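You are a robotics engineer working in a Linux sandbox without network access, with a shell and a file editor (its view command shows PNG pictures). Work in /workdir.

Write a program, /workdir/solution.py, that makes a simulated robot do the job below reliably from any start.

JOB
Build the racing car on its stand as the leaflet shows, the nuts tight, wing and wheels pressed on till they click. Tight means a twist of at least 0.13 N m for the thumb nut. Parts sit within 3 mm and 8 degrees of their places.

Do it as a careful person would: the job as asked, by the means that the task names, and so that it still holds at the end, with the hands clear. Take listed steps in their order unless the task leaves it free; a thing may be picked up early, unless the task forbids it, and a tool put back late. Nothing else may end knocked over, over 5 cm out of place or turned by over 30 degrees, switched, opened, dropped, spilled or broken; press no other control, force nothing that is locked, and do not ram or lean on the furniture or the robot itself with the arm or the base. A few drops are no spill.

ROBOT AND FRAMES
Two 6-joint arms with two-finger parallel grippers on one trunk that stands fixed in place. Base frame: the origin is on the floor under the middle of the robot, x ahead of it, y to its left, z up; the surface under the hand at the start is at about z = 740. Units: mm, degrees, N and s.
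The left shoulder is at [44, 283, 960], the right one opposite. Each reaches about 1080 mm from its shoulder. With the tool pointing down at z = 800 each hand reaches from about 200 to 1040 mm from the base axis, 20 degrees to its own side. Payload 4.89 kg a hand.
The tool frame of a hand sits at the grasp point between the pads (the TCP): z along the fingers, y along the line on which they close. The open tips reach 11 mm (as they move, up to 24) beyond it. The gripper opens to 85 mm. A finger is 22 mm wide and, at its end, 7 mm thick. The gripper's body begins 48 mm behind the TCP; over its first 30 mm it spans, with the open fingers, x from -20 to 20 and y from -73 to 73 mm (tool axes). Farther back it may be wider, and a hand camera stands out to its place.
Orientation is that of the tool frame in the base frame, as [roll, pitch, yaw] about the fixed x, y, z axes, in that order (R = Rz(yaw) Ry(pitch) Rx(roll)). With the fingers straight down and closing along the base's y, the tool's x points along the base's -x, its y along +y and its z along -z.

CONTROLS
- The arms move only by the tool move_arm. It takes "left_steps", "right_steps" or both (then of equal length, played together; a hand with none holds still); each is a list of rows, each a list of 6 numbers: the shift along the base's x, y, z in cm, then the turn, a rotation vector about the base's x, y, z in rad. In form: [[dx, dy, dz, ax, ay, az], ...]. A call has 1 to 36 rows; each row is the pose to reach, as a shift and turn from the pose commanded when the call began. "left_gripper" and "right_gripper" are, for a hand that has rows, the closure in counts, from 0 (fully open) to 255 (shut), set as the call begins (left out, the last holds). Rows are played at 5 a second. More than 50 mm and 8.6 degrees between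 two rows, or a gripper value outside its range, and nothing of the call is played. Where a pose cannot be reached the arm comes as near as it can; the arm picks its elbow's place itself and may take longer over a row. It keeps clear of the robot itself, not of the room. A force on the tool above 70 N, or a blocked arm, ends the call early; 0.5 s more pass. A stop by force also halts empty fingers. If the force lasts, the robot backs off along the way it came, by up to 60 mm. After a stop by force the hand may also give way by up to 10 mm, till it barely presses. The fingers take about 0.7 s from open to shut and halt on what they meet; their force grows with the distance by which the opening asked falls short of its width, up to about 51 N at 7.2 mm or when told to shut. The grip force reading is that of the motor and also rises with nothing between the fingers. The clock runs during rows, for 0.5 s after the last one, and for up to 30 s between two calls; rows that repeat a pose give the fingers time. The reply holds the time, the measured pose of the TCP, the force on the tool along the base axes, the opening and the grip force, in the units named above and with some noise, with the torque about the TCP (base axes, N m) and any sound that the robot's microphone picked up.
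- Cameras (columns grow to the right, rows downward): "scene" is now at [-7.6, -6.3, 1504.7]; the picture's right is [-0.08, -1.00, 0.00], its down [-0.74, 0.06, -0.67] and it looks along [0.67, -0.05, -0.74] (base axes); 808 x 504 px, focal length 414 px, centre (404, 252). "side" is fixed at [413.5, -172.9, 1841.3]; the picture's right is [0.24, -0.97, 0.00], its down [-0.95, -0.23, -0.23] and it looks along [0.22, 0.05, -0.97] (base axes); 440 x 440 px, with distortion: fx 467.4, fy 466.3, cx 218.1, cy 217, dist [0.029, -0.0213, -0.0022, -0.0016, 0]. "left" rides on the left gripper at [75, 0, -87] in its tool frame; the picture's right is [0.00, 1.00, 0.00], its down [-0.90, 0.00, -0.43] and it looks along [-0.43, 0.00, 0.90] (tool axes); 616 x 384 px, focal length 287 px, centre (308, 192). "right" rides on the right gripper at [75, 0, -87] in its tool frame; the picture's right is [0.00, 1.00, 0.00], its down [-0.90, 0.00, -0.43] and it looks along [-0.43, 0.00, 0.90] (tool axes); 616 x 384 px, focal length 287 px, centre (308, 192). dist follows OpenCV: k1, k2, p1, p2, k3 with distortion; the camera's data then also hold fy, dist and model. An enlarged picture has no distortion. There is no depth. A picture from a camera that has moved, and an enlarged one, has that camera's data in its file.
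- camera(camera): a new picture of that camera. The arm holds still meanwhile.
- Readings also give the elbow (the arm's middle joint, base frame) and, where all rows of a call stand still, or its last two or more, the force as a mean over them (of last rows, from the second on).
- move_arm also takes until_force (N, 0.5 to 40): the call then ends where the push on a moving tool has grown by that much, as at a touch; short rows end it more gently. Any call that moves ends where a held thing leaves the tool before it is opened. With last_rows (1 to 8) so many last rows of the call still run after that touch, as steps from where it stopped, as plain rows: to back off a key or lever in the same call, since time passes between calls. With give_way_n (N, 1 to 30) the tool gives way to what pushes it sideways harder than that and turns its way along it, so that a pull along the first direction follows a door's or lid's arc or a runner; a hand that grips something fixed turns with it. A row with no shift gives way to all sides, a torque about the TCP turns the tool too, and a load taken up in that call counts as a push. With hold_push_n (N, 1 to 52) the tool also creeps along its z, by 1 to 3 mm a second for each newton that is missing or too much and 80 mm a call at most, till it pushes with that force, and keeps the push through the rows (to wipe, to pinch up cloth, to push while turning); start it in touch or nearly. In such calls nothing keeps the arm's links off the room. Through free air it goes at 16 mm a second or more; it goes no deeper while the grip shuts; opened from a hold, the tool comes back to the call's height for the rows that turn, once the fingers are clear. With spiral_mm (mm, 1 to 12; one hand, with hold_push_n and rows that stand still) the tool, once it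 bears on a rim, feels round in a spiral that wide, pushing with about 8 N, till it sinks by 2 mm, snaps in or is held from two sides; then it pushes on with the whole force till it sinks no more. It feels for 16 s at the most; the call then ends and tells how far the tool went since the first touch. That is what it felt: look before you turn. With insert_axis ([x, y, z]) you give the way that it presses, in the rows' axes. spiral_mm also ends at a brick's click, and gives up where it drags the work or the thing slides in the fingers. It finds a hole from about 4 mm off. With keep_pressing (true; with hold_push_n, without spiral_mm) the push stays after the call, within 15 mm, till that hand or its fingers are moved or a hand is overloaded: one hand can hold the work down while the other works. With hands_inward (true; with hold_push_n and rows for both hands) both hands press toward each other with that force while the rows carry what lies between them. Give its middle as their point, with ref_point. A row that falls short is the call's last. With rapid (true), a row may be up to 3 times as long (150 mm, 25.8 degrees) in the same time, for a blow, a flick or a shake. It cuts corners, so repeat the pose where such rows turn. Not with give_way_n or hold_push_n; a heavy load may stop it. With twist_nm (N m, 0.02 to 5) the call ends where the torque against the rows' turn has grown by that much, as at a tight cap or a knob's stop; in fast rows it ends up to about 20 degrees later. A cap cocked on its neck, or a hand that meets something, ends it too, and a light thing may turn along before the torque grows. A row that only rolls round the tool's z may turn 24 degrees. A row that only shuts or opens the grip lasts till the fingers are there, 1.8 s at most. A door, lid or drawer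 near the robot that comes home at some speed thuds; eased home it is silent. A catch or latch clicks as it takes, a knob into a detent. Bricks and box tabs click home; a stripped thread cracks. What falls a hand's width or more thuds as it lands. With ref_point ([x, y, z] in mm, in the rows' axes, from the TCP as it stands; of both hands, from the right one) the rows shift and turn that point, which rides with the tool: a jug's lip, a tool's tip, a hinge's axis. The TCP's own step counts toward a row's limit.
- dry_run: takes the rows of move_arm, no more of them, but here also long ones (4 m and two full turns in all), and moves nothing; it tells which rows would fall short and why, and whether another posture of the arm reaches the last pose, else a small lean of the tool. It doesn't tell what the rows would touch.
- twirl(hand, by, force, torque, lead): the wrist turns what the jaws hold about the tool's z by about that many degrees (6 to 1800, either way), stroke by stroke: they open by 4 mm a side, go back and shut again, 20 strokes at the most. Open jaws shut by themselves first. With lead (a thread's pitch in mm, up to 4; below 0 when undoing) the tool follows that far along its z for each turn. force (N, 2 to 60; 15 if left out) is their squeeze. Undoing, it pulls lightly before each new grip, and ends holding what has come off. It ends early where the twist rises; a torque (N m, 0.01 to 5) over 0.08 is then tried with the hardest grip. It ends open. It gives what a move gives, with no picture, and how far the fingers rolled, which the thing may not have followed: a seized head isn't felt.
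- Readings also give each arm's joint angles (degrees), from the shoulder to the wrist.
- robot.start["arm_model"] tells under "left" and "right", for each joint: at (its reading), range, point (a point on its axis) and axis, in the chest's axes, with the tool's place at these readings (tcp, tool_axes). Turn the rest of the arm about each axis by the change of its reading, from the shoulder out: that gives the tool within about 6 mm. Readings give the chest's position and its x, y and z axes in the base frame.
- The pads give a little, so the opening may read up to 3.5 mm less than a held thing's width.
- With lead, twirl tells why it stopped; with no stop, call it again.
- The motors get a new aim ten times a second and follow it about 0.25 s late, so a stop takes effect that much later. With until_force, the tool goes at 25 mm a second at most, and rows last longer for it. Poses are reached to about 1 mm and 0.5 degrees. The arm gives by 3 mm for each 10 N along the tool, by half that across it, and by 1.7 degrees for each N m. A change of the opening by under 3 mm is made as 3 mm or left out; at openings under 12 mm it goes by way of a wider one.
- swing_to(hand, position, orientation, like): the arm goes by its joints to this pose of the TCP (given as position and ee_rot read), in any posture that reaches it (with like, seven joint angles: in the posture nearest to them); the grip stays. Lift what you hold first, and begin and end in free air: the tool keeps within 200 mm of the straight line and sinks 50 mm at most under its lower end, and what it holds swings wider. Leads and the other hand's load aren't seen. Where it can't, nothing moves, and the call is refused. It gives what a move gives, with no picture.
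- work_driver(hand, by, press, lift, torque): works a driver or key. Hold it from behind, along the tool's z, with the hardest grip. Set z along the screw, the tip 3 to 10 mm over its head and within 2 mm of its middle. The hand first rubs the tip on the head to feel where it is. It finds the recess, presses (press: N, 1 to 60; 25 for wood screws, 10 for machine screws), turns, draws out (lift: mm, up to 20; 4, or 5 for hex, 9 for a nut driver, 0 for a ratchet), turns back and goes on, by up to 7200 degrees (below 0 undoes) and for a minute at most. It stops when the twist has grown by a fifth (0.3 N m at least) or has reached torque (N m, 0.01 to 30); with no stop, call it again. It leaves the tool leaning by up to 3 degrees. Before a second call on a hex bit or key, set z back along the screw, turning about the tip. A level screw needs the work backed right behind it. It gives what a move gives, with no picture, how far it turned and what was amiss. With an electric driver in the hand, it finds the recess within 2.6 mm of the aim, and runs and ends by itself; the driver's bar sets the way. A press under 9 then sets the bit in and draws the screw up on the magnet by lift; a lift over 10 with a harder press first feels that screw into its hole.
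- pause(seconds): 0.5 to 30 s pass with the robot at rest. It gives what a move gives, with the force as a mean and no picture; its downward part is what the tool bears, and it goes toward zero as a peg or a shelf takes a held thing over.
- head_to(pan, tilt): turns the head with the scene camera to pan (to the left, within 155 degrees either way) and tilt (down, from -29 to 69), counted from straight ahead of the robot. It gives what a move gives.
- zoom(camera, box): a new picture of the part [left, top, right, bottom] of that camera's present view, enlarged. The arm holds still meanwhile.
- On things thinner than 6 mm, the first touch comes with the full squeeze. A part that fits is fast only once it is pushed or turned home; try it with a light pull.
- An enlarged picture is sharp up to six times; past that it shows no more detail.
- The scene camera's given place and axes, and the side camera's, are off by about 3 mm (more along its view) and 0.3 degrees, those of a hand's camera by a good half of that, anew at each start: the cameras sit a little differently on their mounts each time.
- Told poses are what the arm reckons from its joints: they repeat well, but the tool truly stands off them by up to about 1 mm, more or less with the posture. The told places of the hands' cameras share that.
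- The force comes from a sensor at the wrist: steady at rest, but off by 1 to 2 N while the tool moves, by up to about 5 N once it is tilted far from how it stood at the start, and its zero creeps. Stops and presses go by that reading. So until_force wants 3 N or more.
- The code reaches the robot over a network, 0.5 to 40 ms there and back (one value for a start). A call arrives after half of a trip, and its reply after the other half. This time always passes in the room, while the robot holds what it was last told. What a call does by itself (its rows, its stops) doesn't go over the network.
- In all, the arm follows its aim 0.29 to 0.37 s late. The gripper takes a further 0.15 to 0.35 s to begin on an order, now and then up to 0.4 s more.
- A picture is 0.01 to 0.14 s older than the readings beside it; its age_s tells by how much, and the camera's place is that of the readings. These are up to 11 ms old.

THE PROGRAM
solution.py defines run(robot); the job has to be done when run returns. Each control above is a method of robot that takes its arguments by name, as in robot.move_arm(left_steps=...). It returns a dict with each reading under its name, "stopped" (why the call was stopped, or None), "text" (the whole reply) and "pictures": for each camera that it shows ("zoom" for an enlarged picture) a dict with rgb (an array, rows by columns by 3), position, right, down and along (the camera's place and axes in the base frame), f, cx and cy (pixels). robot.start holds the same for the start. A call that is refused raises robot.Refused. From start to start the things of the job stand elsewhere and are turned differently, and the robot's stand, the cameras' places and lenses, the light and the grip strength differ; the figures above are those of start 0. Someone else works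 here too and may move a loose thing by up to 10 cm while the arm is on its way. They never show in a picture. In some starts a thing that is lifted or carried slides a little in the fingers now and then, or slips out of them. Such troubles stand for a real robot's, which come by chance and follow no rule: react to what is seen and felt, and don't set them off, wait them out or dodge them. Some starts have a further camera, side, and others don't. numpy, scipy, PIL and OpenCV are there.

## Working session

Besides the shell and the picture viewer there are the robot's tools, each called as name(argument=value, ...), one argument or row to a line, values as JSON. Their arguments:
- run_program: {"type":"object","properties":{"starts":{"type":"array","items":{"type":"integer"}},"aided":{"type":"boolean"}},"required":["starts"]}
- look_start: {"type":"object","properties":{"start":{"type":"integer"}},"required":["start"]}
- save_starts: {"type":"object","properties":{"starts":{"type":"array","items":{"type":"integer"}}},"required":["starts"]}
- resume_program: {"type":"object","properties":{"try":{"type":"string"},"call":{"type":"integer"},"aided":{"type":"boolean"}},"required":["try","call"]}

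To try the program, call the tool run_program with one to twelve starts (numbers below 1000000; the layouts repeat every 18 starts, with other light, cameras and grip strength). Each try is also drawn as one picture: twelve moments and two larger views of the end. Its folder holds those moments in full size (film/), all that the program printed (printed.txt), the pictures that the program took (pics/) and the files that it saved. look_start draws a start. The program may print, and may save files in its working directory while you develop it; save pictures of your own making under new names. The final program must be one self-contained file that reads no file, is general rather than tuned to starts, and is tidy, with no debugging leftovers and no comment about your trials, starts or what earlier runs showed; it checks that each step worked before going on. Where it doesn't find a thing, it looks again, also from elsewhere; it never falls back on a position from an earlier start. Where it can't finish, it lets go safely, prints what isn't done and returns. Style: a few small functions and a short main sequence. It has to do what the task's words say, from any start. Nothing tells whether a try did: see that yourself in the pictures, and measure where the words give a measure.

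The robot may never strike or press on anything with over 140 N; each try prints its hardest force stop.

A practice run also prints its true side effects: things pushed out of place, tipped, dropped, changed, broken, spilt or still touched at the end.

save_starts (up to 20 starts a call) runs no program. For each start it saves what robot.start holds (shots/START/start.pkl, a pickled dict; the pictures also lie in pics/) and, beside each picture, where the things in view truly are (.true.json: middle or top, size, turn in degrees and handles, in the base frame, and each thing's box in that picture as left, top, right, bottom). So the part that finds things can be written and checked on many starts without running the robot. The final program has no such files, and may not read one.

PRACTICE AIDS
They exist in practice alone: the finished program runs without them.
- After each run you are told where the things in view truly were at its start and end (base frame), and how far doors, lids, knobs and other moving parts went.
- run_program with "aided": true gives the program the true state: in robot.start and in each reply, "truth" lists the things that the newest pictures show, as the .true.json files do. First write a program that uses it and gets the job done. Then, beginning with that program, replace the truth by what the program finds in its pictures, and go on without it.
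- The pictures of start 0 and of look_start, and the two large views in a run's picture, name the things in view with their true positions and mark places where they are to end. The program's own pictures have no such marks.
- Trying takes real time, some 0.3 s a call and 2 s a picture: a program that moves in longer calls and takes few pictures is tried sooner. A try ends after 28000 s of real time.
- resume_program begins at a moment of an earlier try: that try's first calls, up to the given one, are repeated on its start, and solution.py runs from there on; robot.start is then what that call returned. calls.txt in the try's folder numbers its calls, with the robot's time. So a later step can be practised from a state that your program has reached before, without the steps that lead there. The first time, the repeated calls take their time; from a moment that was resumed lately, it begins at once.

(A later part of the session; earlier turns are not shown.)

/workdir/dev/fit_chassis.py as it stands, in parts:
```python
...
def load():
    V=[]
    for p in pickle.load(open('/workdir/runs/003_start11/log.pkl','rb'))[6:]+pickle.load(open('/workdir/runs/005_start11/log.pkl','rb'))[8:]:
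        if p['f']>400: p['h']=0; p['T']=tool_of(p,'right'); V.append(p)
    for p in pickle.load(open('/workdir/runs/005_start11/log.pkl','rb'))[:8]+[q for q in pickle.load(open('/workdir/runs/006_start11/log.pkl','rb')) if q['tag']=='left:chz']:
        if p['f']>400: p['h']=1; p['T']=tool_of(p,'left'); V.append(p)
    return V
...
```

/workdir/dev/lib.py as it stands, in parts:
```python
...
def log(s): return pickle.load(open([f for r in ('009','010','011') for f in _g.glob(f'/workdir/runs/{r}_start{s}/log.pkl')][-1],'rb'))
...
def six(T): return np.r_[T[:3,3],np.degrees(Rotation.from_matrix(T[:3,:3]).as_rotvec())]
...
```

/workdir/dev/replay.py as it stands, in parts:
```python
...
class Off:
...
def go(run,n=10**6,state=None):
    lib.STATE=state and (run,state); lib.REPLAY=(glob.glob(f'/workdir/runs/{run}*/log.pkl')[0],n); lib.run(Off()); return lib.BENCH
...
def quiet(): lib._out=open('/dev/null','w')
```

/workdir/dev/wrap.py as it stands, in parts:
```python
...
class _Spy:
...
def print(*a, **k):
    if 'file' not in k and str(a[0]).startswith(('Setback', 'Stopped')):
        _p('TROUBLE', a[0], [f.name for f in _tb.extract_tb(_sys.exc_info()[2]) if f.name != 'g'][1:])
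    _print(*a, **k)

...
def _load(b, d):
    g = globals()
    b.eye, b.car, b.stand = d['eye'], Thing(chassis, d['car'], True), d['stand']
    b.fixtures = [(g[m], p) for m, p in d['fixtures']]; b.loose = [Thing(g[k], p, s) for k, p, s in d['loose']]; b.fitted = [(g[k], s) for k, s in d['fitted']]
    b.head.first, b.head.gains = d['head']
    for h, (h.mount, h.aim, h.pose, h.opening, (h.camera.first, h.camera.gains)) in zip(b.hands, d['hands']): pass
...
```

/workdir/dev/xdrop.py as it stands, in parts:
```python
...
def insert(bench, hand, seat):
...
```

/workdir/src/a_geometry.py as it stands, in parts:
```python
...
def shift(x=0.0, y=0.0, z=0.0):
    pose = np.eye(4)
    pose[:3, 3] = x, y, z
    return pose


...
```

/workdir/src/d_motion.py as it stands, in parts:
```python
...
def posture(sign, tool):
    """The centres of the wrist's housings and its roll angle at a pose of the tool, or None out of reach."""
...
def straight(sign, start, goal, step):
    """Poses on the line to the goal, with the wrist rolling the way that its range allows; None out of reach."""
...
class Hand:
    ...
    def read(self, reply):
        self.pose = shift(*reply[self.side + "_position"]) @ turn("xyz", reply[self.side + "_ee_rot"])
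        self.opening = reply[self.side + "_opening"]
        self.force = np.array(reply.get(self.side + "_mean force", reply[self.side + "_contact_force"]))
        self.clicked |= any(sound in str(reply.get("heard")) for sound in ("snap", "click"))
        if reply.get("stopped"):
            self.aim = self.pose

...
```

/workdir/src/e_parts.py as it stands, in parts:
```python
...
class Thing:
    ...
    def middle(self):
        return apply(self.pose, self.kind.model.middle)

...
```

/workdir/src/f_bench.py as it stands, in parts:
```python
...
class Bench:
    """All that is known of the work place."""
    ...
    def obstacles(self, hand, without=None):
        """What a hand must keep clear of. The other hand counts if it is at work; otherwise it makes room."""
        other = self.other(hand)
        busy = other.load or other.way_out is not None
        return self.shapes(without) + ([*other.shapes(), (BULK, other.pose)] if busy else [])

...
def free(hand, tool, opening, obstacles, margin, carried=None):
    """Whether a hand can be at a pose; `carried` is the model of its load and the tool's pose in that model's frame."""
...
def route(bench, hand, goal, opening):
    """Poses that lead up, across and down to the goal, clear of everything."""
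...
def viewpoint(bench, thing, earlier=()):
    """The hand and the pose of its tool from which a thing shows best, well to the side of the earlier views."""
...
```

```bash
cd /workdir/dev; cat build.py wrap.py sub.py lg.sh lg2.sh xdrop.py replay.py; df -h /workdir | tail -1; du -sh /workdir/runs
```

```text
"""build.py [final | RUN CALL | -] [extra files]: concatenates src/*.py into solution.py (practice build unless 'final')"""
import sys, glob
args = sys.argv[1:] or ['-']
text = ''.join(open(f).read() for f in sorted(glob.glob('/workdir/src/?_*.py')))
if args[0] != 'final':
    wrap = open('/workdir/dev/wrap.py').read()
    if args[0] != '-':
        wrap = wrap.replace('STATE = None', f'STATE = ({args[0]!r}, {int(args[1])})'); args = args[1:]
    text += wrap + ''.join(open(f).read() for f in args[1:])
open('/workdir/solution.py', 'w').write(text); compile(text, 's', 'exec'); print('built', sys.argv[1:])


# ================================================================ practice-only logging
import pickle as _pk, time as _tm, traceback as _tb, os as _os, sys as _sys
np.set_printoptions(suppress=True, linewidth=200, precision=2)
_TN = {'finned controller': controller, 'small receiver': receiver, 'steering servo': servo, 'car motor': motor, 'car battery': battery, 'battery strap': strap,
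       'thumb nut': nut, 'aerial tube': aerial, 'rear wing': wing, 'front bumper': bumper, 'racing wheel': wheel, 'car chassis': chassis}
class _Spy:
    def __init__(s, robot, replay=()):
        s._on = 0; s.r, s.log, s.replay, s.t, s.truth, s.Refused = robot, [], list(replay), 0, None, robot.Refused
        s.start = s.replay.pop(0)[2] if s.replay else robot.start
        s.log.append(('start', {}, s._pack(s.start)))
        if replay: s.start = s._unpack(s.start)
    def _pack(s, r):
        r = dict(r); r['pictures'] = {k: dict(p, rgb=p['rgb'] if isinstance(p['rgb'], bytes) else cv2.imencode('.png', p['rgb'], [16, 1])[1].tobytes()) for k, p in (r.get('pictures') or {}).items()}
        return r
    def _unpack(s, r):
        return dict(r, pictures={k: dict(p, rgb=cv2.imdecode(np.frombuffer(p['rgb'], np.uint8), 1)) for k, p in r['pictures'].items()})
    def __getattr__(s, name):
        def call(**a):
            if s.replay:
                n, a0, r = s.replay.pop(0)
                if n != name: raise SystemExit(f'replay diverged at call {len(s.log)}: {n} vs {name}')
                s.log.append((n, a0, r)); r = s._unpack(r)
            else:
                r = getattr(s.r, name)(**a); s.log.append((name, a, s._pack(r if name in ('camera', 'zoom') else dict(r, pictures={}))))
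            s.t = r.get('t', s.t)
            if name in ('camera', 'zoom'): s.truth = r.get('truth')
            _T = {t['name']: t['centre'] for t in r.get('truth') or []}
            if 'front bumper' in _T and 'car chassis' in _T and getattr(s, '_on', 0) == 1 and _T['front bumper'][2] - _T['car chassis'][2] > -17.5 and abs(_T['front bumper'][1] - _T['car chassis'][1]) > 3.5:
                s._on = 2; _p('JUMP', _T['front bumper'], _T['car chassis'])
            odd = [l for l in r['text'].split('\n') if l and not l.startswith(('left', 'right', 'chest', 'head', 't:'))] if name not in ('camera', 'zoom') else []
            odd = [l[:110] for l in odd if 'changed by as much' not in l and not l.startswith('strokes')]
            if odd: _p('   !', name, odd)
            return r
        return call
_S = None
_out = None
def _p(*a): print(f'[{len(_S.log) - 1} {_S.t:.0f}s]', *a, flush=True, file=_out)
def _six(T): return np.r_[T[:3, 3], np.degrees(Rotation.from_matrix(T[:3, :3]).as_rotvec())]
def _xyh(T): return np.r_[T[:3, 3], heading(T)].round(1)
def _true(kind, point):
    c = [t for t in _S.truth or [] if _TN.get(t['name']) is kind]
    if not c: return ''
    t = min(c, key=lambda t: np.linalg.norm(t['centre'] - point)); return f"true-est {(t['centre'] - point).round(1)} yaw {t.get('yaw')} tilt {t.get('tilt')}"
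def _hook(name, after=None, before=None):
    f = globals()[name]
    def g(*a, **k):
        t0 = _tm.process_time(); b = before(*a, **k) if before else None
        r = f(*a, **k)
        if after: after(r, b, _tm.process_time() - t0, *a, **k)
        return r
    globals()[name] = g
_last = {}
def _keep(n): return lambda r, *a, **k: _last.__setitem__(n, r)
_hook('recognise_askew', lambda r, b, t, *a: _p('  askew', f'{r[0]:.2f}', _six(r[1]).round(1), f'{t:.0f}s'))
_hook('unseated', lambda r, b, t, bench: _p('UNSEATED', [k.name for k, _ in r]))
_hook('verdict', _keep('verdict')); _hook('ranked', _keep('ranked')); _hook('measure', lambda r, b, t, views, model, *a: model is CHASSIS and _last.__setitem__('carshare', r[1]))
_lean = lambda T: round(np.degrees(np.arccos(min(1, -T[2, 2]))))
_hook('find_car', lambda r, b, t, bench: _p('car', _xyh(bench.stand), 'leaflet y', (inverse(bench.stand) @ bench.fixtures[1][1])[1, 3].round(), [_six(inverse(CAMERA) @ h.mount) for h in bench.hands]))
_hook('spot', lambda r, b, t, bench, views, kind, rests: _p('spot', kind.name, [_xyh(x.pose).round().tolist() for x in bench.loose[b:]], f'{t:.1f}s'), lambda bench, *a: len(bench.loose))
_hook('confirm', lambda r, b, t, bench, thing: _p('confirm', thing.kind.name, round(thing.kind.tumbled(thing.pose)), thing.sure, f"{_last['ranked'][0][0]:.2f} v{sum(n == 'zoom' for n, _, _ in _S.log[b[1]:])}", _xyh(thing.pose), 'moved', np.round(apart(b[0], thing.pose), 1), _true(thing.kind, thing.middle)), lambda bench, thing: (thing.pose, len(_S.log)))
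_hook('lies_as_known', lambda r, b, t, bench, hand, thing: _p('last look', thing.kind.name, r, f"{_last['verdict'][0]:.2f}", np.round(apart(b, _last['verdict'][1]), 1), _true(thing.kind, thing.middle)), lambda bench, hand, thing: _last.__setitem__('verdict', (-1, thing.pose)) or thing.pose)
_hook('plan_grasp', lambda r, b, t, bench, thing, goals, hands, seated=False: _p('plan', thing.kind.name, 'seat' if seated else 'aside', r and (r.hand.side, _lean(r.tool), _lean(r.goal @ r.hold), apply(r.hold, (0, 0, tip(r.width))).round(1), _xyh(r.goal).round()), f'{t:.1f}s'))
_hook('pick', lambda r, b, t, bench, thing, grasp: _p('picked', thing.kind.name, grasp.hand.opening))
_hook('sight_load', lambda r, b, t, hand, views: _p('  hold', f'{r:.2f}', _six(inverse(shift(z=tip(hand.width) - 5)) @ inverse(hand.hold) @ b @ shift(z=tip(hand.width) - 5))), lambda hand, views: hand.hold)
_hook('sight_car', lambda r, b, t, bench, hand, *f: _p('  car', hand.side, _six(inverse(bench.stand) @ bench.car.pose), f"{_last.get('carshare', 0):.2f}"))
_hook('sits', lambda r, b, t, bench, kind, seat, hand=None: _p('SEAT', kind.name, r, len(_S.log) - b, f"{_last['verdict'][0]:.2f}", _six(inverse(bench.car.pose @ seat) @ _last['verdict'][1]).round(1), _true(kind, apply(bench.car.pose @ seat, kind.model.middle))), lambda *a: len(_S.log))
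_hook('off_seat', lambda r, b, t, *a: _sys._getframe(2).f_code.co_name == 'insert' and r[0] < a[1].load.kind.travel + 1.6 and _p('  left', round(r[0], 2), r[1]))
def _bump(r, b, t, bench, hand, *f):
    if any(k is bumper for k, _ in bench.fitted):
        _S._on = _S._on or 1; seat = bench.car.pose @ shift(-128, 0, 43)
        vs = [v.behind(s for s in v.blockers if s[0] is not BUMPER) for v in r]; n = sum(len(v.visible(BUMPER, seat)) for v in vs)
        if n > 150:
            p, share = measure(vs, BUMPER, seat, (1, 1, .3, .1, .1, 1.5)); _p('  bump', n, f'{share:.2f}', _six(inverse(seat) @ p)[[0, 1, 5]])
_hook('sight_car', _bump)
_feel = Hand.feel
def _feel2(h, goal, force, step):
    r = _feel(h, goal, force, step)
    if _sys._getframe(1).f_code.co_name != 'insert' and (r or step < 2): _p('  feel', r, 'goal-pose', gap(h.pose, goal)[0], 'F', h.force)
    return r
Hand.feel = _feel2
_play = play
def play(robot, paths, *a, **k):
    r = _play(robot, paths, *a, **k)
    if len(paths) > 1 and _sys._getframe(2).f_locals.get('force', 0) in (5, 15, 30, 45, 57) or 'snap' in r['text'] and len(paths) > 1: _p('  sq', *[f'{h.side[0]} {h.pose[:3, 3]} F{h.force - h.idle_force}' for h in paths])
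    return r
_print = print
def print(*a, **k):
    if 'file' not in k and str(a[0]).startswith(('Setback', 'Stopped')):
        _p('TROUBLE', a[0], [f.name for f in _tb.extract_tb(_sys.exc_info()[2]) if f.name != 'g'][1:])
    _print(*a, **k)

def _names(): return {id(v): k for k, v in globals().items() if isinstance(v, (Model, Kind)) and not k.startswith('_')}
def _dump(b):
    n = _names(); cam = lambda c: (dict(c.first, rgb=np.zeros_like(c.first['rgb'])), c.gains)
    return dict(eye=b.eye, car=b.car.pose, stand=b.stand, fixtures=[(n[id(m)], p) for m, p in b.fixtures], loose=[(n[id(t.kind)], t.pose, t.sure) for t in b.loose],
                fitted=[(n[id(k)], s) for k, s in b.fitted], head=cam(b.head), hands=[(h.mount, h.aim, h.pose, h.opening, cam(h.camera)) for h in b.hands])
def _load(b, d):
    g = globals()
    b.eye, b.car, b.stand = d['eye'], Thing(chassis, d['car'], True), d['stand']
    b.fixtures = [(g[m], p) for m, p in d['fixtures']]; b.loose = [Thing(g[k], p, s) for k, p, s in d['loose']]; b.fitted = [(g[k], s) for k, s in d['fitted']]
    b.head.first, b.head.gains = d['head']
    for h, (h.mount, h.aim, h.pose, h.opening, (h.camera.first, h.camera.gains)) in zip(b.hands, d['hands']): pass
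_states = {}
def _save(r, b, t, bench, *a):
    _states[len(_S.log) - 1] = _dump(bench); _p('STATE', len(bench.fitted))
_hook('fit', _save); _hook('seat_chassis', _save)
_run = run
REPLAY = None
STATE = None
def run(robot):
    global _S, _out, find_car, clear_stand, seat_chassis, STEPS
    if not type(robot).__name__ == 'Off': _out = open('log.txt', 'w')
    _S = _Spy(robot, _pk.load(open(REPLAY[0], 'rb'))[:REPLAY[1] + 1] if REPLAY else ())
    if STATE:
        state = _pk.load(open(f'/workdir/runs/{STATE[0]}/states.pkl', 'rb'))[STATE[1]]
        if not REPLAY:
            whole = _pk.load(open(f'/workdir/runs/{STATE[0]}/log.pkl', 'rb'))
            _S.start = _S._unpack(whole[0][2]); _S.log = whole[:1] + [(n, a, dict(r, pictures={})) for n, a, r in whole[1:STATE[1] + 1]]
        else:
            _S.log += [(n, a, r) for n, a, r in _S.replay[:STATE[1]]]; _S.replay = _S.replay[STATE[1]:]
        _states[STATE[1]] = state
        find_car, clear_stand, seat_chassis, STEPS = lambda bench: _load(bench, state), lambda bench: None, lambda bench: None, STEPS[len(state['fitted']):]
    t0 = _tm.time()
    try: _run(_S)
    except SystemExit as e: _p("exit", e)
    except BaseException: _p(_tb.format_exc()); print(_tb.format_exc()[-300:])
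    finally:
        _p('END real', round(_tm.time() - t0), 'cpu', round(_tm.process_time()))
        if not type(robot).__name__ == 'Off': _pk.dump(_S.log, open('log.pkl', 'wb')); _pk.dump(_states, open('states.pkl', 'wb'))
def sub(f,a,b):
    f=f if '/' in f else __import__('glob').glob(f'/workdir/src/{f}_*.py')[0]
    s=open(f).read(); assert s.count(a)==1,(f,s.count(a),a); open(f,'w').write(s.replace(a,b))
#!/bin/sh
# lg.sh [RUN]: short log
for d in $(ls -d /workdir/runs/${1:-$(ls /workdir/runs | tail -1 | cut -c1-3)}*); do echo "== $d"; grep -v 'spot\|confirm.*True\|  car\|  hold\|last look.*True\|picked\|  sq\|STATE\|  left\|  feel' $d/log.txt | cut -c1-${W:-190} | sed 's/  */ /g; s/array//g'; done
#!/bin/sh
# lg2.sh RUN a b: log between calls, with confirms
awk -F'[][ ]' -v a=$2 -v b=$3 '($2>=a && $2<=b)' /workdir/runs/$1*/log.txt | grep -v 'spot\|  car\|picked\|  sq\|STATE\|  feel\|bump \|twirl' | sed 's/  */ /g; s/array//g; s/\[ /[/g' | cut -c1-${W:-165}

# ---- experiment: lets each part fall once, near its seat
_rng = np.random.default_rng()
_dropped, _insert = [], insert
DROP = globals().get('DROP', 'car')
def insert(bench, hand, seat):
    kind = hand.load.kind
    key = (kind, round(seat[0, 3]), round(seat[1, 3]))
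    if kind is chassis or key in _dropped or kind.name in globals().get('SKIP', ()): return _insert(bench, hand, seat)
    _dropped.append(key)
    hover = outward(kind, bench.place(kind, seat), kind.travel + 12) @ hand.hold
    if DROP == 'car':
        spot = shift(*_rng.uniform(-14, 14, 2), _rng.uniform(22, 45)) @ hover if _rng.random() < .6 else hover
        travel(bench, hand, spot)
    else:
        poses = route(bench, hand, hover, hand.width); poses = poses[:max(2, len(poses) // 3)]
        hand.follow(poses)
    hand.grip(hand.width + 8); hand.grip(0)
    _p('DROPPED', kind.name, _true(kind, hand.carried().middle))
    raise Trouble('dropped on purpose')
_persist = persist
def persist(bench, job, *details):
    for attempt in range(5):
        try:
            if attempt: recover(bench)
            return job(bench, *details)
        except (Trouble, bench.robot.Refused) as trouble:
            print(f"Setback: {trouble}.")
    _p('GIVEN UP', details[0].name if details else job.__name__)
    if any(h.load for h in bench.hands) or not details or details[0] in (strap, nut, battery): raise Hopeless('x')
"""replay.py RUN [NCALLS]: runs the present sources on the recorded replies; import and use go(run, n) for the state"""
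from lib import *
import lib, glob
exec(compile(open('/workdir/dev/wrap.py').read(),'wrap.py','exec'),vars(lib))
class Off:
    offline=True; Refused=KeyError
    def __getattr__(s,n): raise SystemExit('end of the record')
_B=lib.Bench.__init__
def _init(s,r): _B(s,r); lib.BENCH=s
lib.Bench.__init__=_init
def go(run,n=10**6,state=None):
    lib.STATE=state and (run,state); lib.REPLAY=(glob.glob(f'/workdir/runs/{run}*/log.pkl')[0],n); lib.run(Off()); return lib.BENCH
if __name__=='__main__': go(sys.argv[1],int(sys.argv[2]) if sys.argv[2:] else 10**6)
VERD=[]
_v=lib.verdict
def _vv(view,model,colour,pose,*a):
    r=_v(view,model,colour,pose,*a); VERD.append((len(lib._S.log)-1,view,model,colour,r[1],r[0])); return r
lib.verdict=_vv
def tile(v,model,pose,text='',size=300,cl=True):
    p=v.cut(apply(pose,model.middle),model.reach+12,(model.reach+12)*2/size); p.blockers=v.blockers
    a=overlay(p,[(model,pose)]); cv2.putText(a,text,(2,12),0,.45,(0,255,255),1); c=classes(p); hd=p.hidden(apply(pose,model.middle)[2]-2); c[hd]=c[hd]//2+60
    a=cv2.resize(a,(size,size)); c=cv2.resize(c,(size,size))
    return np.hstack([a,c]) if cl else a
def best_at(n): return max((x for x in VERD if x[0]==n),key=lambda x:x[-1])
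def quiet(): lib._out=open('/dev/null','w')
/dev/vda        252G  5.8G   76G   8% /
4.1G	/workdir/runs
```

```bash
cd /workdir/dev; bash lg2.sh 046_start26 0 2000 | cut -c1-190 | head -150
```

```text
[32 44s] car [616.9 109.9 740. -0.1] leaflet y 0.0 [([1.23, 1.22, -0.74, 0.04, -0.02, -0.11]), ([0.37, 0.28, 1.64, 0.04, 0.1 , -0.1 ])]
[40 82s] confirm aerial 0 True 0.62 v1 [675.4 -78. 748. 10.6] moved [1.7 2.3] true-est [0.6 0. 0. ] yaw -125.0 tilt 0
[43 84s] confirm wing 0 True 0.75 v1 [753.6 -172.7 740. 176.8] moved [2.5 0.2] true-est [0.4 0.4 -0. ] yaw 87.0 tilt 0
[46 88s] confirm thumb nut 0 True 0.79 v1 [549.6 -99. 740. 11.8] moved [3.1 1.5] true-est [0.4 -0. -0.5] yaw 109.0 tilt 0
[49 91s] confirm motor 0 True 0.77 v1 [563.7 -14.5 740. 101.2] moved [1.9 0.5] true-est [0.3 0.5 -0. ] yaw -169.0 tilt 0
[52 94s] confirm receiver 0 True 0.78 v1 [646.9 31.7 740. 0.5] moved [0.8 0. ] true-est [0.1 0.3 -0.2] yaw -89.0 tilt 0
[55 98s] confirm thumb nut 0 True 0.78 v1 [525.7 32.5 740. 8.8] moved [2.2 1.7] true-est [0.3 0.5 -0.5] yaw 115.0 tilt 0
[58 101s] confirm bumper 0 True 0.89 v1 [479.7 38.8 740. 169.8] moved [2.9 0. ] true-est [0.3 0.2 -0.2] yaw -100.0 tilt 0
[61 104s] confirm servo 0 True 0.66 v1 [392.1 123.6 740. 8. ] moved [3.8 0.4] true-est [0.8 -0.2 0.4] yaw -82.0 tilt 0
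[65 112s] confirm wheel 0 True 0.65 v1 [503.7 216.5 776. 25.8] moved [2. 0.9] true-est [0.3 0.5 0. ] yaw -154.0 tilt 90
[68 116s] confirm controller 0 True 0.70 v1 [692.5 236.7 740. 144. ] moved [2.1 0.4] true-est [-0.5 0.3 -0.4] yaw -126.0 tilt 0
[71 119s] confirm wheel 0 True 0.65 v1 [579.4 253.4 776. 26. ] moved [2.3 1.2] true-est [0.6 -0.4 0. ] yaw -154.0 tilt 90
[74 122s] confirm wheel 0 True 0.63 v1 [473.9 278.1 776. -154.1] moved [3.4 0.5] true-est [0.1 -0.1 -0. ] yaw 26.0 tilt 90
[77 125s] confirm wheel 0 True 0.63 v1 [549.7 314.5 776. -153.1] moved [3.3 0.5] true-est [0.3 0.5 -0. ] yaw 26.0 tilt 90
[80 128s] confirm battery 0 True 0.75 v1 [731.6 342. 740. 82.2] moved [4.4 0.3] true-est [-0.6 -0. 0.1] yaw -8.0 tilt 0
[83 131s] confirm strap 0 True 0.88 v1 [823.3 406.3 740. 102.4] moved [6.3 0.2] true-est [-0.3 -0.3 -0.2] yaw 12.0 tilt 0
[85 135s] plan wheel aside ('left', 0, 0, ([-0., -0., 9.]), ([417., 50., 768., -90.])) 0.5s
[86 135s] plan thumb nut aside ('left', 15, 15, ([-0.3, 0. , 6. ]), ([417., 70., 740., 150.])) 3.2s
[87 135s] plan bumper aside ('right', 0, 0, ([0. , -36.5, 4. ]), ([417., 30., 740., 0.])) 0.6s
[87 135s] plan controller seat ('left', 0, 0, ([0., 0., 7.]), ([645., 85., 783., -0.])) 0.4s
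[90 144s] last look controller True 0.62 [0.1 0.1] true-est [-0.6 0.2 -0.4] yaw -126.0 tilt 0
[97 160s] DROPPED controller true-est [52.1 141.5 -99.2] yaw -126.0 tilt 0
[97 160s] TROUBLE Setback: dropped on purpose. ['fit', 'insert']
[103 167s] askew 0.15 [664.4 61.5 757.4 -125.9 126. -24.6] 8s
[103 167s] confirm controller 0 False 0.15 v2 [639.9 95.5 740. 144.1] moved [0. 0.] true-est [13.1 1.5 50.6] yaw -81.0 tilt 0
[120 202s] askew 0.75 [653.2 97. 791.3 0.6 -1.1 -171.3] 8s
[120 202s] confirm controller 1 True 0.72 v3 [653.2 97. 791.3 -171.3] moved [7.6 171.3] true-est [-0.1 -0.2 -0.6] yaw -81.0 tilt 0
[120 202s] plan controller seat ('left', 1, 0, ([0., 0., 7.]), ([645., 85., 783., -0.])) 0.1s
[123 215s] last look controller True 0.73 [0.3 0.1] true-est [-0. -0.4 -0.6] yaw -81.0 tilt 0
[131 226s] hold 0.56 [-0.33 0.09 0.96 -0.23 -1.54 0.07]
[133 231s] left 0.93 [-0.03 -0.07 0. ]
[138 235s] SEAT controller True 3 0.75 [-0.2 -0. -0.7 -0.3 1.7 -0.3] true-est [0.1 -0.4 0.5] yaw -90.0 tilt 0
[138 235s] plan receiver seat None 1.5s
[140 241s] plan receiver aside ('left', 0, 0, ([0. , 0. , 3.5]), ([417., 70., 740., 0.])) 0.2s
[143 246s] last look receiver True 0.67 [0.2 0. ] true-est [-0. 0.3 -0.2] yaw -89.0 tilt 0
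[150 259s] hold 0.75 [-0.27 -0.03 0.06 0.03 -0.67 -0.03]
[160 274s] confirm receiver 0 True 0.68 v2 [416.8 71.2 740. -0.5] moved [1.3 0.5] true-est [0.2 -0.2 -0.2] yaw -90.0 tilt 0
[160 274s] plan receiver seat ('left', 0, 0, ([0., 0., 9.]), ([605., 85., 783., -0.])) 0.1s
[163 278s] last look receiver True 0.76 [0.4 0.8] true-est [0.4 0.2 -0.2] yaw -90.0 tilt 0
[170 294s] DROPPED receiver true-est [-187.9 -14.6 -61.9] yaw -90.0 tilt 0
[170 294s] TROUBLE Setback: dropped on purpose. ['fit', 'insert']
[176 301s] askew 0.15 [584.4 77.5 772.6 46.4 6.4 -30.8] 8s
[176 301s] confirm receiver 0 False 0.15 v2 [604.9 85.6 740. 0.4] moved [0. 0.] true-est [0.1 0.4 43.8] yaw -90.0 tilt 0
[193 345s] askew 0.77 [604.7 85.2 784.3 -1.1 -0.2 -0. ] 8s
[193 345s] confirm receiver 1 True 0.74 v3 [604.7 85.2 784.3 -0. ] moved [9.2 1.1] true-est [0.3 0.6 -0.5] yaw -90.0 tilt 0
[193 345s] plan receiver seat ('left', 1, 0, ([0., 0., 9.]), ([605., 85., 783., -0.])) 0.1s
[196 359s] last look receiver True 0.64 [0.2 0. ] true-est [0.3 0.4 -0.5] yaw -90.0 tilt 0
[204 370s] hold 0.60 [0.23 -0.08 0.54 -0.12 0.8 0.15]
[206 374s] left 1.07 [0.03 0.24 0. ]
[211 379s] SEAT receiver True 3 0.74 [-0.9 0.1 1.8 -0.2 1.7 -0.2] true-est [0.2 -0.5 0.6] yaw -90.0 tilt 0
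[211 379s] plan servo seat ('left', 0, 0, ([0., 0., 10.]), ([561., 86., 783., -0.])) 0.3s
[214 383s] last look servo True 0.73 [0.3 0.3] true-est [0.6 -0.3 0.4] yaw -82.0 tilt 0
[221 398s] DROPPED servo true-est [-163. 36.4 -87. ] yaw -82.0 tilt 0
[221 398s] TROUBLE Setback: dropped on purpose. ['fit', 'insert']
[230 414s] askew 0.43 [552.6 35.3 761.7 40.9 161.1 66.3] 9s
[230 414s] confirm servo 0 False 0.43 v3 [556. 87.1 740. 8.3] moved [0. 0.] true-est [-5. -46.6 -4.6] yaw -138.0 tilt 81
[244 459s] askew 0.55 [557.8 53.6 749.8 80.6 -16.6 -24.9] 9s
[244 459s] confirm servo 90 False 0.55 v3 [550.1 28.4 747.9 -21.8] moved [0. 0.] true-est [-5.5 -5. 4.1] yaw -138.0 tilt 81
[256 501s] askew 0.49 [545.6 29.2 754.2 -95.1 25.5 -17.6] 9s
[256 501s] confirm servo 0 False 0.49 v3 [566. 66. 783.4 0. ] moved [0. 0.] true-est [-15. -26. -48.] yaw -138.0 tilt 81
[268 530s] askew 0.44 [553.3 32.3 769.4 -39.7 -157.9 -62.5] 9s
[268 530s] confirm servo 0 False 0.41 v3 [575. 54. 783.4 0. ] moved [0. 0.] true-est [-24. -14. -48.] yaw -138.0 tilt 81
[282 574s] askew 0.55 [557.7 53.6 749.8 80.6 -16.6 -24.9] 9s
[282 574s] confirm servo 90 False 0.55 v3 [550. 28.4 747.9 -22. ] moved [0. 0.] true-est [-5.5 -5. 4.1] yaw -138.0 tilt 81
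[314 664s] TROUBLE Setback: the servo cannot be found. ['fit', 'fetch', 'search']
[328 697s] askew 0.56 [557.7 53.6 749.3 80.8 -16.5 -25.1] 10s
[328 697s] confirm servo 90 False 0.56 v3 [550.2 28.3 747.9 -21.4] moved [0. 0.] true-est [-5.5 -4.9 4.1] yaw -138.0 tilt 81
[340 742s] askew 0.36 [546.7 32.2 752.8 -83. 19.6 -29.1] 10s
[340 742s] confirm servo 0 False 0.42 v3 [566. 66. 783.4 0. ] moved [0. 0.] true-est [-15. -26. -48.] yaw -138.0 tilt 81
[352 773s] askew 0.44 [553.2 32.2 769.6 -39.5 -157.6 -62.7] 11s
[352 773s] confirm servo 0 False 0.41 v3 [575. 54. 783.4 0. ] moved [0. 0.] true-est [-24. -14. -48.] yaw -138.0 tilt 81
[366 821s] askew 0.49 [545.7 29.2 753.7 -95.2 26.8 -16. ] 10s
[366 821s] confirm servo 90 False 0.49 v3 [550.1 28.4 747.9 -21.9] moved [0. 0.] true-est [-5.5 -5. 4.1] yaw -138.0 tilt 81
[398 913s] TROUBLE Setback: the servo cannot be found. ['fit', 'fetch', 'search']
[412 946s] askew 0.42 [560.7 53.1 756.4 88.2 -30.3 -18.8] 10s
[412 946s] confirm servo 90 False 0.42 v3 [550.1 28.4 747.9 -21.6] moved [0. 0.] true-est [-5.5 -5. 4.1] yaw -138.0 tilt 81
[424 991s] askew 0.49 [545.4 29.4 753.8 -95.1 25.3 -17.9] 10s
[424 991s] confirm servo 0 False 0.49 v3 [566. 66. 783.4 0. ] moved [0. 0.] true-est [-15. -26. -48.] yaw -138.0 tilt 81
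[436 1021s] askew 0.44 [552.9 32.6 768.6 -39.3 -157.8 -62.7] 10s
[436 1021s] confirm servo 0 False 0.44 v3 [575. 54. 783.4 0. ] moved [0. 0.] true-est [-24. -14. -48.] yaw -138.0 tilt 81
[450 1068s] askew 0.45 [559.6 52.1 754.8 88.2 -22.3 -25.9] 10s
[450 1068s] confirm servo 90 False 0.45 v3 [549.7 28.7 747.9 -23.9] moved [0. 0.] true-est [-5.7 -5.2 4.1] yaw -138.0 tilt 81
[482 1161s] TROUBLE Setback: the servo cannot be found. ['fit', 'fetch', 'search']
[496 1194s] askew 0.45 [560.3 52.8 755. 84.6 -31.1 -19. ] 9s
[496 1194s] confirm servo 90 False 0.45 v3 [550.1 28.3 747.9 -21.6] moved [0. 0.] true-est [-5.5 -4.9 4.1] yaw -138.0 tilt 81
[508 1238s] askew 0.37 [545.1 32. 749.4 -73.9 -3.1 -54. ] 10s
[508 1238s] confirm servo 0 False 0.37 v3 [569. 66. 783.4 0. ] moved [0. 0.] true-est [-18. -26. -48.] yaw -138.0 tilt 81
[520 1268s] askew 0.44 [552. 34.5 765.5 -42.1 -159.1 -63.7] 9s
[520 1268s] confirm servo 0 False 0.44 v3 [575. 54. 783.4 0. ] moved [0. 0.] true-est [-24. -14. -48.] yaw -138.0 tilt 81
[534 1313s] askew 0.43 [559.8 45.7 761.5 -37.6 -141.1 5.1] 9s
[534 1313s] confirm servo 90 False 0.43 v3 [550. 28.5 747.9 -22.2] moved [0. 0.] true-est [-5.6 -5. 4.1] yaw -138.0 tilt 81
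[566 1405s] TROUBLE Setback: the servo cannot be found. ['fit', 'fetch', 'search']
[566 1405s] GIVEN UP servo
[566 1405s] plan motor seat ('left', 0, 0, ([0. , 0. , 15.5]), ([687., 110., 785., -0.])) 0.8s
[569 1410s] last look motor True 0.78 [0.5 0.2] true-est [-0.1 0.2 -0. ] yaw -169.0 tilt 0
[576 1427s] DROPPED motor true-est [-117.9 -114.9 -98.8] yaw -169.0 tilt 0
[576 1427s] TROUBLE Setback: dropped on purpose. ['fit', 'insert']
[586 1445s] askew 0.27 [719.7 73.4 722.8 136.3 -33. -65.2] 8s
[586 1445s] confirm motor 0 False 0.27 v3 [681.9 100.9 740. 101. ] moved [0. 0.] true-est [3.1 -1.9 52. ] yaw -101.0 tilt 69
[600 1481s] askew 0.55 [557.7 53.2 749.2 80.3 -16.6 -24.9] 10s
[600 1481s] confirm servo 0 False 0.55 v3 [556.8 42.7 740. 154.9] moved [0. 0.] true-est [-11.5 -1.5 -4.6] yaw -138.0 tilt 81
[613 1530s] askew 0.78 [683.2 93.4 793.4 -26.8 1.8 -9.9] 8s
[613 1530s] confirm motor 27 True 0.75 v3 [683.2 93.4 793.4 -10. ] moved [10.3 28.6] true-est [0.9 -0.2 0. ] yaw -101.0 tilt 69
[613 1530s] plan motor seat None 3.5s
[615 1546s] plan motor aside ('left', 3, 30, ([-0. , -8.8, 14.3]), ([417., 110., 740., 180.])) 1.1s
[618 1552s] last look motor True 0.82 [0.2 0.4] true-est [0.7 -0.1 0. ] yaw -101.0 tilt 69
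[625 1568s] hold 0.67 [0.03 0.03 0.28 -0.04 -0.41 0.06]
[635 1585s] confirm motor 0 True 0.74 v2 [418.2 109.4 740.1 -179.7] moved [1.4 0.3] true-est [-0.2 -0.4 -0.1] yaw 90.0 tilt 60
[635 1585s] plan motor seat ('left', 0, 0, ([0. , 0. , 15.5]), ([687., 110., 785., -0.])) 0.2s
[638 1591s] last look motor True 0.85 [0.3 0.1] true-est [-0.4 -0.5 -0.1] yaw 90.0 tilt 60
[646 1603s] hold 0.69 [-0.23 -0. 0.48 0.08 0.02 -0.09]
[651 1612s] left -0.73 [-0.2 0.67 0. ]
[662 1624s] SEAT motor True 9 0.72 [-0.7 0.2 -1.3 0.1 0.9 0.2] true-est [0. 0.3 -1.5] yaw 90.0 tilt 60
[662 1624s] plan battery seat ('left', 0, 0, ([0., 0., 9.]), ([604., 134., 783., 0.])) 0.5s
[665 1631s] last look battery True 0.83 [0.7 0.1] true-est [-0.1 -0.5 0.1] yaw -8.0 tilt 0
[672 1647s] DROPPED battery true-est [128.4 203.7 -106.1] yaw -8.0 tilt 0
[672 1647s] TROUBLE Setback: dropped on purpose. ['fit', 'insert']
[678 1655s] askew 0.26 [618.4 147.7 784.2 -1.2 174.8 -5.7] 8s
[678 1655s] confirm battery 0 False 0.26 v2 [602.6 138.3 740. 82.1] moved [0. 0.] true-est [1.4 -9.3 47.1] yaw -91.0 tilt 14
[692 1692s] askew 0.57 [557.4 53.2 749.2 80.2 -15.7 -25.4] 9s
[692 1692s] confirm servo 0 False 0.57 v3 [557. 42.7 740. 156.1] moved [0. 0.] true-est [-11.7 -1.5 -4.6] yaw -138.0 tilt 81
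[702 1721s] askew 0.46 [585.5 572.3 799. 49.3 -97.1 -7.4] 8s
[702 1721s] confirm battery 0 False 0.43 v3 [584. 561. 740. 3.4] moved [0. 0.] true-est [20. -432. 47.1] yaw -91.0 tilt 14
[711 1759s] askew 0.46 [501.1 577.5 808.4 55.3 93. 8.6] 8s
[711 1759s] confirm battery 180 False 0.43 v3 [523.4 568.5 761.9 45.4] moved [0. 0.] true-est [80.6 -439.5 47. ] yaw -91.0 tilt 14
[720 1793s] askew 0.50 [680.6 516.2 755.3 155. 33.9 -84.8] 8s
[720 1793s] confirm battery 90 False 0.50 v3 [642.6 533.9 787.8 124.5] moved [0. 0.] true-est [-47.3 -411.6 10.2] yaw -91.0 tilt 14
[729 1826s] askew 0.50 [663.8 519.2 731.3 -113.2 96.8 -1.7] 8s
[729 1826s] confirm battery 180 False 0.50 v3 [615.1 511.9 761.9 38.1] moved [0. 0.] true-est [-11.1 -382.9 47.1] yaw -91.0 tilt 14
[738 1846s] askew 0.80 [603.2 126.1 787.6 -14.2 -0.3 -1.5] 8s
[738 1846s] confirm battery 14 True 0.77 v2 [603.2 126.1 787.6 -1.4] moved [25.4 14.3] true-est [0.8 0.2 -0.2] yaw -91.0 tilt 14
[738 1846s] plan battery seat ('left', 14, 0, ([0. , 0. , 11.5]), ([604., 134., 783., 0.])) 0.3s
[741 1861s] last look battery True 0.79 [0.3 0.1] true-est [0.7 0. -0.2] yaw -91.0 tilt 14
[749 1873s] hold 0.79 [-0.27 -0.02 0.17 -0.12 0.01 -0.04]
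[754 1880s] left 0.21 [-0.47 -0.39 0. ]
[759 1885s] SEAT battery True 3 0.86 [-0.6 -0.4 0.3 0.3 0.6 0.1] true-est [0.4 -0.3 -0.3] yaw -90.0 tilt 0
[759 1885s] plan strap seat ('left', 0, 0, ([0. , 0. , 5.5]), ([604., 134., 805., -180.])) 0.5s
[762 1890s] last look strap True 0.81 [1.1 0. ] true-est [0.4 0.5 -0.2] yaw 12.0 tilt 0
[769 1906s] DROPPED strap true-est [230.7 282. -127.4] yaw 12.0 tilt 0
[769 1906s] TROUBLE Setback: dropped on purpose. ['fit', 'insert']
[775 1914s] askew 0.28 [611.7 142.4 729.8 -15.4 -152.1 -5.2] 3s
[775 1914s] confirm strap 0 False 0.28 v2 [592.3 124. 740. 102.4] moved [0. 0.] true-est [-3.3 -1. 66.8] yaw 91.0 tilt 1
[789 1943s] askew 0.55 [557.5 53.1 749.1 79.8 -16.5 -24.7] 9s
[789 1943s] confirm servo 0 False 0.55 v3 [557. 42.6 740. 156. ] moved [0. 0.] true-est [-11.7 -1.4 -4.6] yaw -138.0 tilt 81
[802 1985s] askew 0.58 [589.9 122.6 804.6 -0.6 -37.3 -174.2] 4s
[802 1985s] confirm strap 0 False 0.58 v3 [596. 114. 792.8 0. ] moved [0. 0.] true-est [-7. 9. 14.] yaw 91.0 tilt 1
[808 1999s] askew 0.28 [544.4 128.6 812.2 60.2 26.7 -119.5] 3s
[808 1999s] confirm strap 0 False 0.25 v2 [548. 117. 792.8 0. ] moved [0. 0.] true-est [41. 6. 14.] yaw 91.0 tilt 1
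[814 2012s] askew 0.36 [614.3 123.1 814.2 22.7 -127.3 -25.7] 4s
[814 2012s] confirm strap 0 False 0.36 v2 [626. 117. 792.8 0. ] moved [0. 0.] true-est [-37. 6. 14.] yaw 91.0 tilt 1
```

```bash
cd /workdir/dev; bash lg2.sh 046_start26 814 3000 | cut -c1-190 | tail -42; cat lib.py | head -60
```

```text
[814 2012s] askew 0.36 [614.3 123.1 814.2 22.7 -127.3 -25.7] 4s
[814 2012s] confirm strap 0 False 0.36 v2 [626. 117. 792.8 0. ] moved [0. 0.] true-est [-37. 6. 14.] yaw 91.0 tilt 1
[820 2024s] askew 0.51 [620.9 125.9 804.1 24.8 29.8 2.2] 4s
[820 2024s] confirm strap 0 False 0.51 v2 [656. 120. 792.8 0. ] moved [0. 0.] true-est [-67. 3. 14.] yaw 91.0 tilt 1
[826 2037s] askew 0.44 [554.6 117.9 817.4 -0.8 -137.1 -115.3] 4s
[826 2037s] confirm strap 0 False 0.41 v2 [518. 117. 792.8 0. ] moved [0. 0.] true-est [71. 6. 14.] yaw 91.0 tilt 1
[838 2063s] askew 0.48 [550.8 122.7 807.5 -8.2 -9. -0.4] 4s
[838 2063s] confirm strap 0 False 0.45 v3 [551. 123. 792.8 0. ] moved [0. 0.] true-est [38. 0. 14.] yaw 91.0 tilt 1
[847 2089s] askew 0.48 [619.3 131.6 815.6 2. -130. 123.5] 4s
[847 2089s] confirm strap 0 False 0.45 v3 [641. 123. 792.8 0. ] moved [0. 0.] true-est [-52. 0. 14.] yaw 91.0 tilt 1
[853 2101s] askew 0.79 [588.9 123.5 807.4 0.9 1.6 0.5] 4s
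[853 2101s] confirm strap 2 True 0.76 v2 [588.9 123.5 807.4 0.5] moved [26.5 1.9] true-est [-0.1 -0.4 -0.6] yaw 91.0 tilt 1
[853 2101s] plan strap seat ('left', 2, 0, ([0. , 0. , 5.5]), ([604., 134., 805., 0.])) 0.1s
[856 2110s] last look strap True 0.79 [0.4 0. ] true-est [-0.3 -0.2 -0.6] yaw 91.0 tilt 1
[864 2120s] hold 0.72 [0.23 -0.12 0.28 0.26 -0.51 0.09]
[866 2125s] left 0.57 [0.54 -0.04 0. ]
[871 2130s] SEAT strap True 3 0.77 [0.9 0.3 -0.7 0.8 -0.6 0.3] true-est [0.3 -0.3 -0.5] yaw 91.0 tilt 0
[871 2130s] plan thumb nut seat None 2.3s
[871 2130s] plan thumb nut seat ('right', 0, 0, ([0. , 0. , 3.5]), ([545., 134., 809., 45.])) 1.2s
[875 2142s] last look thumb nut True 0.65 [0.3 0.1] true-est [0.2 -0.3 -0.5] yaw 109.0 tilt 0
[882 2157s] DROPPED thumb nut true-est [-26. -105.5 -88.2] yaw 108.0 tilt 8
[882 2157s] TROUBLE Setback: dropped on purpose. ['fit', 'insert']
[886 2166s] TROUBLE Setback: the left arm finds no free way. ['fit', 'fetch', 'search', 'inspect', 'confirm', 'look_at', 'travel', 'route']
[889 2169s] TROUBLE Setback: the left arm finds no free way. ['fit', 'fetch', 'search', 'inspect', 'confirm', 'look_at', 'travel', 'route']
[892 2173s] TROUBLE Setback: the left arm finds no free way. ['fit', 'fetch', 'search', 'inspect', 'confirm', 'look_at', 'travel', 'route']
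[895 2176s] TROUBLE Setback: the left arm finds no free way. ['fit', 'fetch', 'search', 'inspect', 'confirm', 'look_at', 'travel', 'route']
[895 2176s] GIVEN UP thumb nut
[895 2176s] TROUBLE Stopped because x. Not done: thumb nut, thumb nut, aerial, wing, bumper, wheel, wheel, wheel, wheel. ['persist']
[896 2181s] END real 2386 cpu 770
"""loads src files (letters) into this namespace + helpers for logged pictures"""
import glob as _g, os as _o, pickle, sys, time
for _f in sorted(_g.glob('/workdir/src/?_*.py')): exec(compile(open(_f).read(),_f,'exec'))
np.set_printoptions(suppress=True,linewidth=170,precision=2)
def log(s): return pickle.load(open([f for r in ('009','010','011') for f in _g.glob(f'/workdir/runs/{r}_start{s}/log.pkl')][-1],'rb'))
def overlay(view,things,gamma=.7,scale=1):
    im=np.ascontiguousarray((np.clip(view.rgb/255.,0,1)**gamma*255).astype(np.uint8)[...,::-1])
    if scale!=1: im=cv2.resize(im,None,fx=scale,fy=scale,interpolation=cv2.INTER_CUBIC if scale>1 else cv2.INTER_AREA)
    for model,pose in things:
        for u,v in (view.pixels(view.local(pose,view.visible(model,pose,3000)[:,:3]))+.5)*scale-.5: cv2.circle(im,(int(u*16),int(v*16)),9,(0,255,0),-1,cv2.LINE_AA,4)
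    return im
def sheet(ims,cols,path='/tmp/a.png'):
    ims=list(ims); h=max(i.shape[0] for i in ims); w=max(i.shape[1] for i in ims); ims=[np.pad(i,((0,h-i.shape[0]),(0,w-i.shape[1]),(0,0))) for i in ims]
    while len(ims)%cols: ims.append(ims[0]*0)
    cv2.imwrite(path,np.vstack([np.hstack(ims[k:k+cols]) for k in range(0,len(ims),cols)]))
def six(T): return np.r_[T[:3,3],np.degrees(Rotation.from_matrix(T[:3,:3]).as_rotvec())]
def xyzh(T): return np.r_[T[:3,3],heading(T)]
PAL=dict(wood=(90,130,160),yellow=(0,255,255),orange=(0,128,255),red=(0,0,255),pink=(200,100,255),purple=(200,0,140),blue=(255,60,0),green=(0,200,0),white=(255,255,255),grey=(130,130,130),dark=(0,0,0))
def classes(view):
    im=np.zeros((*view.rgb.shape[:2],3),np.uint8); im[:]=(200,200,0)
    for k,c in PAL.items(): im[coloured(view.rgb,k)]=c
    return im
TR={'finned controller':(CONTROLLER,'red',180,90,0),'small receiver':(RECEIVER,'yellow',360,90,0),'steering servo':(SERVO,'purple',360,90,3),'car motor':(MOTOR,'green',180,90,0),'car battery':(BATTERY,'blue',180,90,0),'battery strap':(STRAP,'orange',180,90,0),'thumb nut':(NUT,'yellow',10,0,0),'aerial tube':(AERIAL,'pink',10,0,0),'rear wing':(WING,'white',360,90,-6),'front bumper':(BUMPER,'grey',180,90,0),'racing wheel':(WHEEL,'dark',360,180,0)}
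def truths(L):
    T=[]
    for p in L:
        for t in p['truth'] or []:
            if t['name'] in TR and not any(n==t['name'] and np.linalg.norm(P[:2,3]-t['centre'][:2])<15 for n,P in T):
                _,_,_,dy,dx=TR[t['name']]; z={'racing wheel':776,'aerial tube':748}.get(t['name'],740)
                T.append((t['name'],shift(*t['centre'][:2],z)@turn('z',t['yaw']+dy)@shift(dx)))
    return T
```

```bash
cd /workdir/dev; cat > /tmp/t1.py <<'E'
import sys; sys.path.insert(0,'/workdir/dev')
from replay import *
import lib
quiet()
_route=lib.route
def r2(bench,hand,goal,opening):
    try: return _route(bench,hand,goal,opening)
    except lib.Trouble:
        print('no route', hand.side, six(hand.aim), six(goal), opening, hand.opening, [ (h.side,h.load, h.way_out is not None) for h in bench.hands])
        obs=bench.obstacles(hand)
        for nm,p in (('aim',hand.aim),('goal',goal)):
            print(nm, lib.posture(hand.sign,p) is not None and lib.posture(hand.sign,p)[1], [lib.free(hand,shift(z=z)@p,opening,obs,1) for z in (0,20,50,100,150)], [lib.free(hand,shift(z=z)@p,opening,obs,12) for z in (0,20,50,100,150)])
        print('straight', lib.straight(hand.sign,hand.aim,goal,30) is not None)
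        raise SystemExit
lib.route=r2
b=go('046_start26',890,871)
E
OMP_NUM_THREADS=1 python3 /tmp/t1.py 2>&1 | tail -20
```

```text
(no output)
```

```bash
cd /workdir/dev; sed -i 's/^quiet()$//' /tmp/t1.py; OMP_NUM_THREADS=1 python3 /tmp/t1.py 2>&1 | tail -20
```

```text
[873 2141s] exit replay diverged at call 874: pause vs move_arm
[873 2141s] END real 0 cpu 1
```

```bash
cd /workdir/dev; cat > /tmp/t1.py <<'E'
import sys; sys.path.insert(0,'/workdir/dev')
from replay import *
import lib, pickle
L=pickle.load(open('/workdir/runs/046_start26/log.pkl','rb')); st=pickle.load(open('/workdir/runs/046_start26/states.pkl','rb'))[871]
S=lib._Spy(Off(),L[:1]); lib._S=S
b=lib.Bench(S); lib._load(b,st)
for n in range(880,890): print(n,L[n][0],L[n][2].get('left_position'),L[n][2].get('left_ee_rot'),L[n][2].get('right_position'))
last=[r for n,a,r in L[:887] if 'left_position' in r][-1]
for h in b.hands: h.read(last); h.aim=h.pose
nuts=[t for t in b.loose if t.kind is lib.nut]; print([t.middle for t in nuts])
t=min(nuts,key=lambda t:t.middle[1]); t.pose=shift(545,134,740)
views=[]
class V: pass
for k in range(3):
    hand,tool=lib.viewpoint(b,t,views); print(hand.side,six(tool),lib.posture(hand.sign,tool)[1])
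    try: p=lib.route(b,hand,tool,85.2); print('ok',len(p))
    except lib.Trouble as e:
        print(e); obs=b.obstacles(hand)
        for nm,p in (('aim',hand.aim),('goal',tool)):
            print(nm, [lib.free(hand,shift(z=z)@p,85,obs,12) for z in (0,20,50,100,150)])
        print('straight', lib.straight(hand.sign,hand.aim,tool,30) is not None)
    v=V(); v.pose=tool@lib.CAMERA; views.insert(0,v); hand.aim=tool
E
OMP_NUM_THREADS=1 python3 /tmp/t1.py 2>&1 | tail -30
```

```text
880 move_arm [400.3, 519.7, 1099.9] [180.0, -0.1, -179.9] [543.9, 134.6, 856.7]
881 move_arm [400.3, 519.6, 1099.9] [180.0, -0.1, -179.9] [543.9, 134.5, 856.7]
882 move_arm [400.3, 519.7, 1099.9] [180.0, -0.1, -179.9] [543.9, 134.5, 856.7]
883 move_arm [400.4, 519.6, 1100.0] [180.0, -0.1, -179.9] [399.7, -519.2, 1099.5]
884 move_arm [544.2, 180.5, 833.9] [-180.0, 20.0, 90.2] [399.7, -519.2, 1099.6]
885 pause [544.3, 180.5, 833.9] [-180.0, 20.0, 90.2] [399.7, -519.2, 1099.6]
886 zoom None None None
887 move_arm [544.1, 180.5, 833.9] [-180.0, 20.0, 90.2] [399.7, -519.1, 1099.6]
888 pause [544.1, 180.5, 833.9] [-180.0, 20.0, 90.2] [399.7, -519.1, 1099.6]
889 zoom None None None
[array([525.68,  32.53, 746.45]), array([549.62, -98.97, 746.45])]
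left [545.   179.73 833.79 116.4  116.4  -20.53] 87.06794562492996
ok 6
left [487.17 167.39 818.98  37.72 140.78 -11.89] 17.61311178089952
the left arm finds no free way
aim [True, True, True, True, True]
goal [False, True, True, True, True]
straight True
left [511.61  76.17 818.98 -73.99 128.16  23.33] -99.30510821882272
ok 19
```

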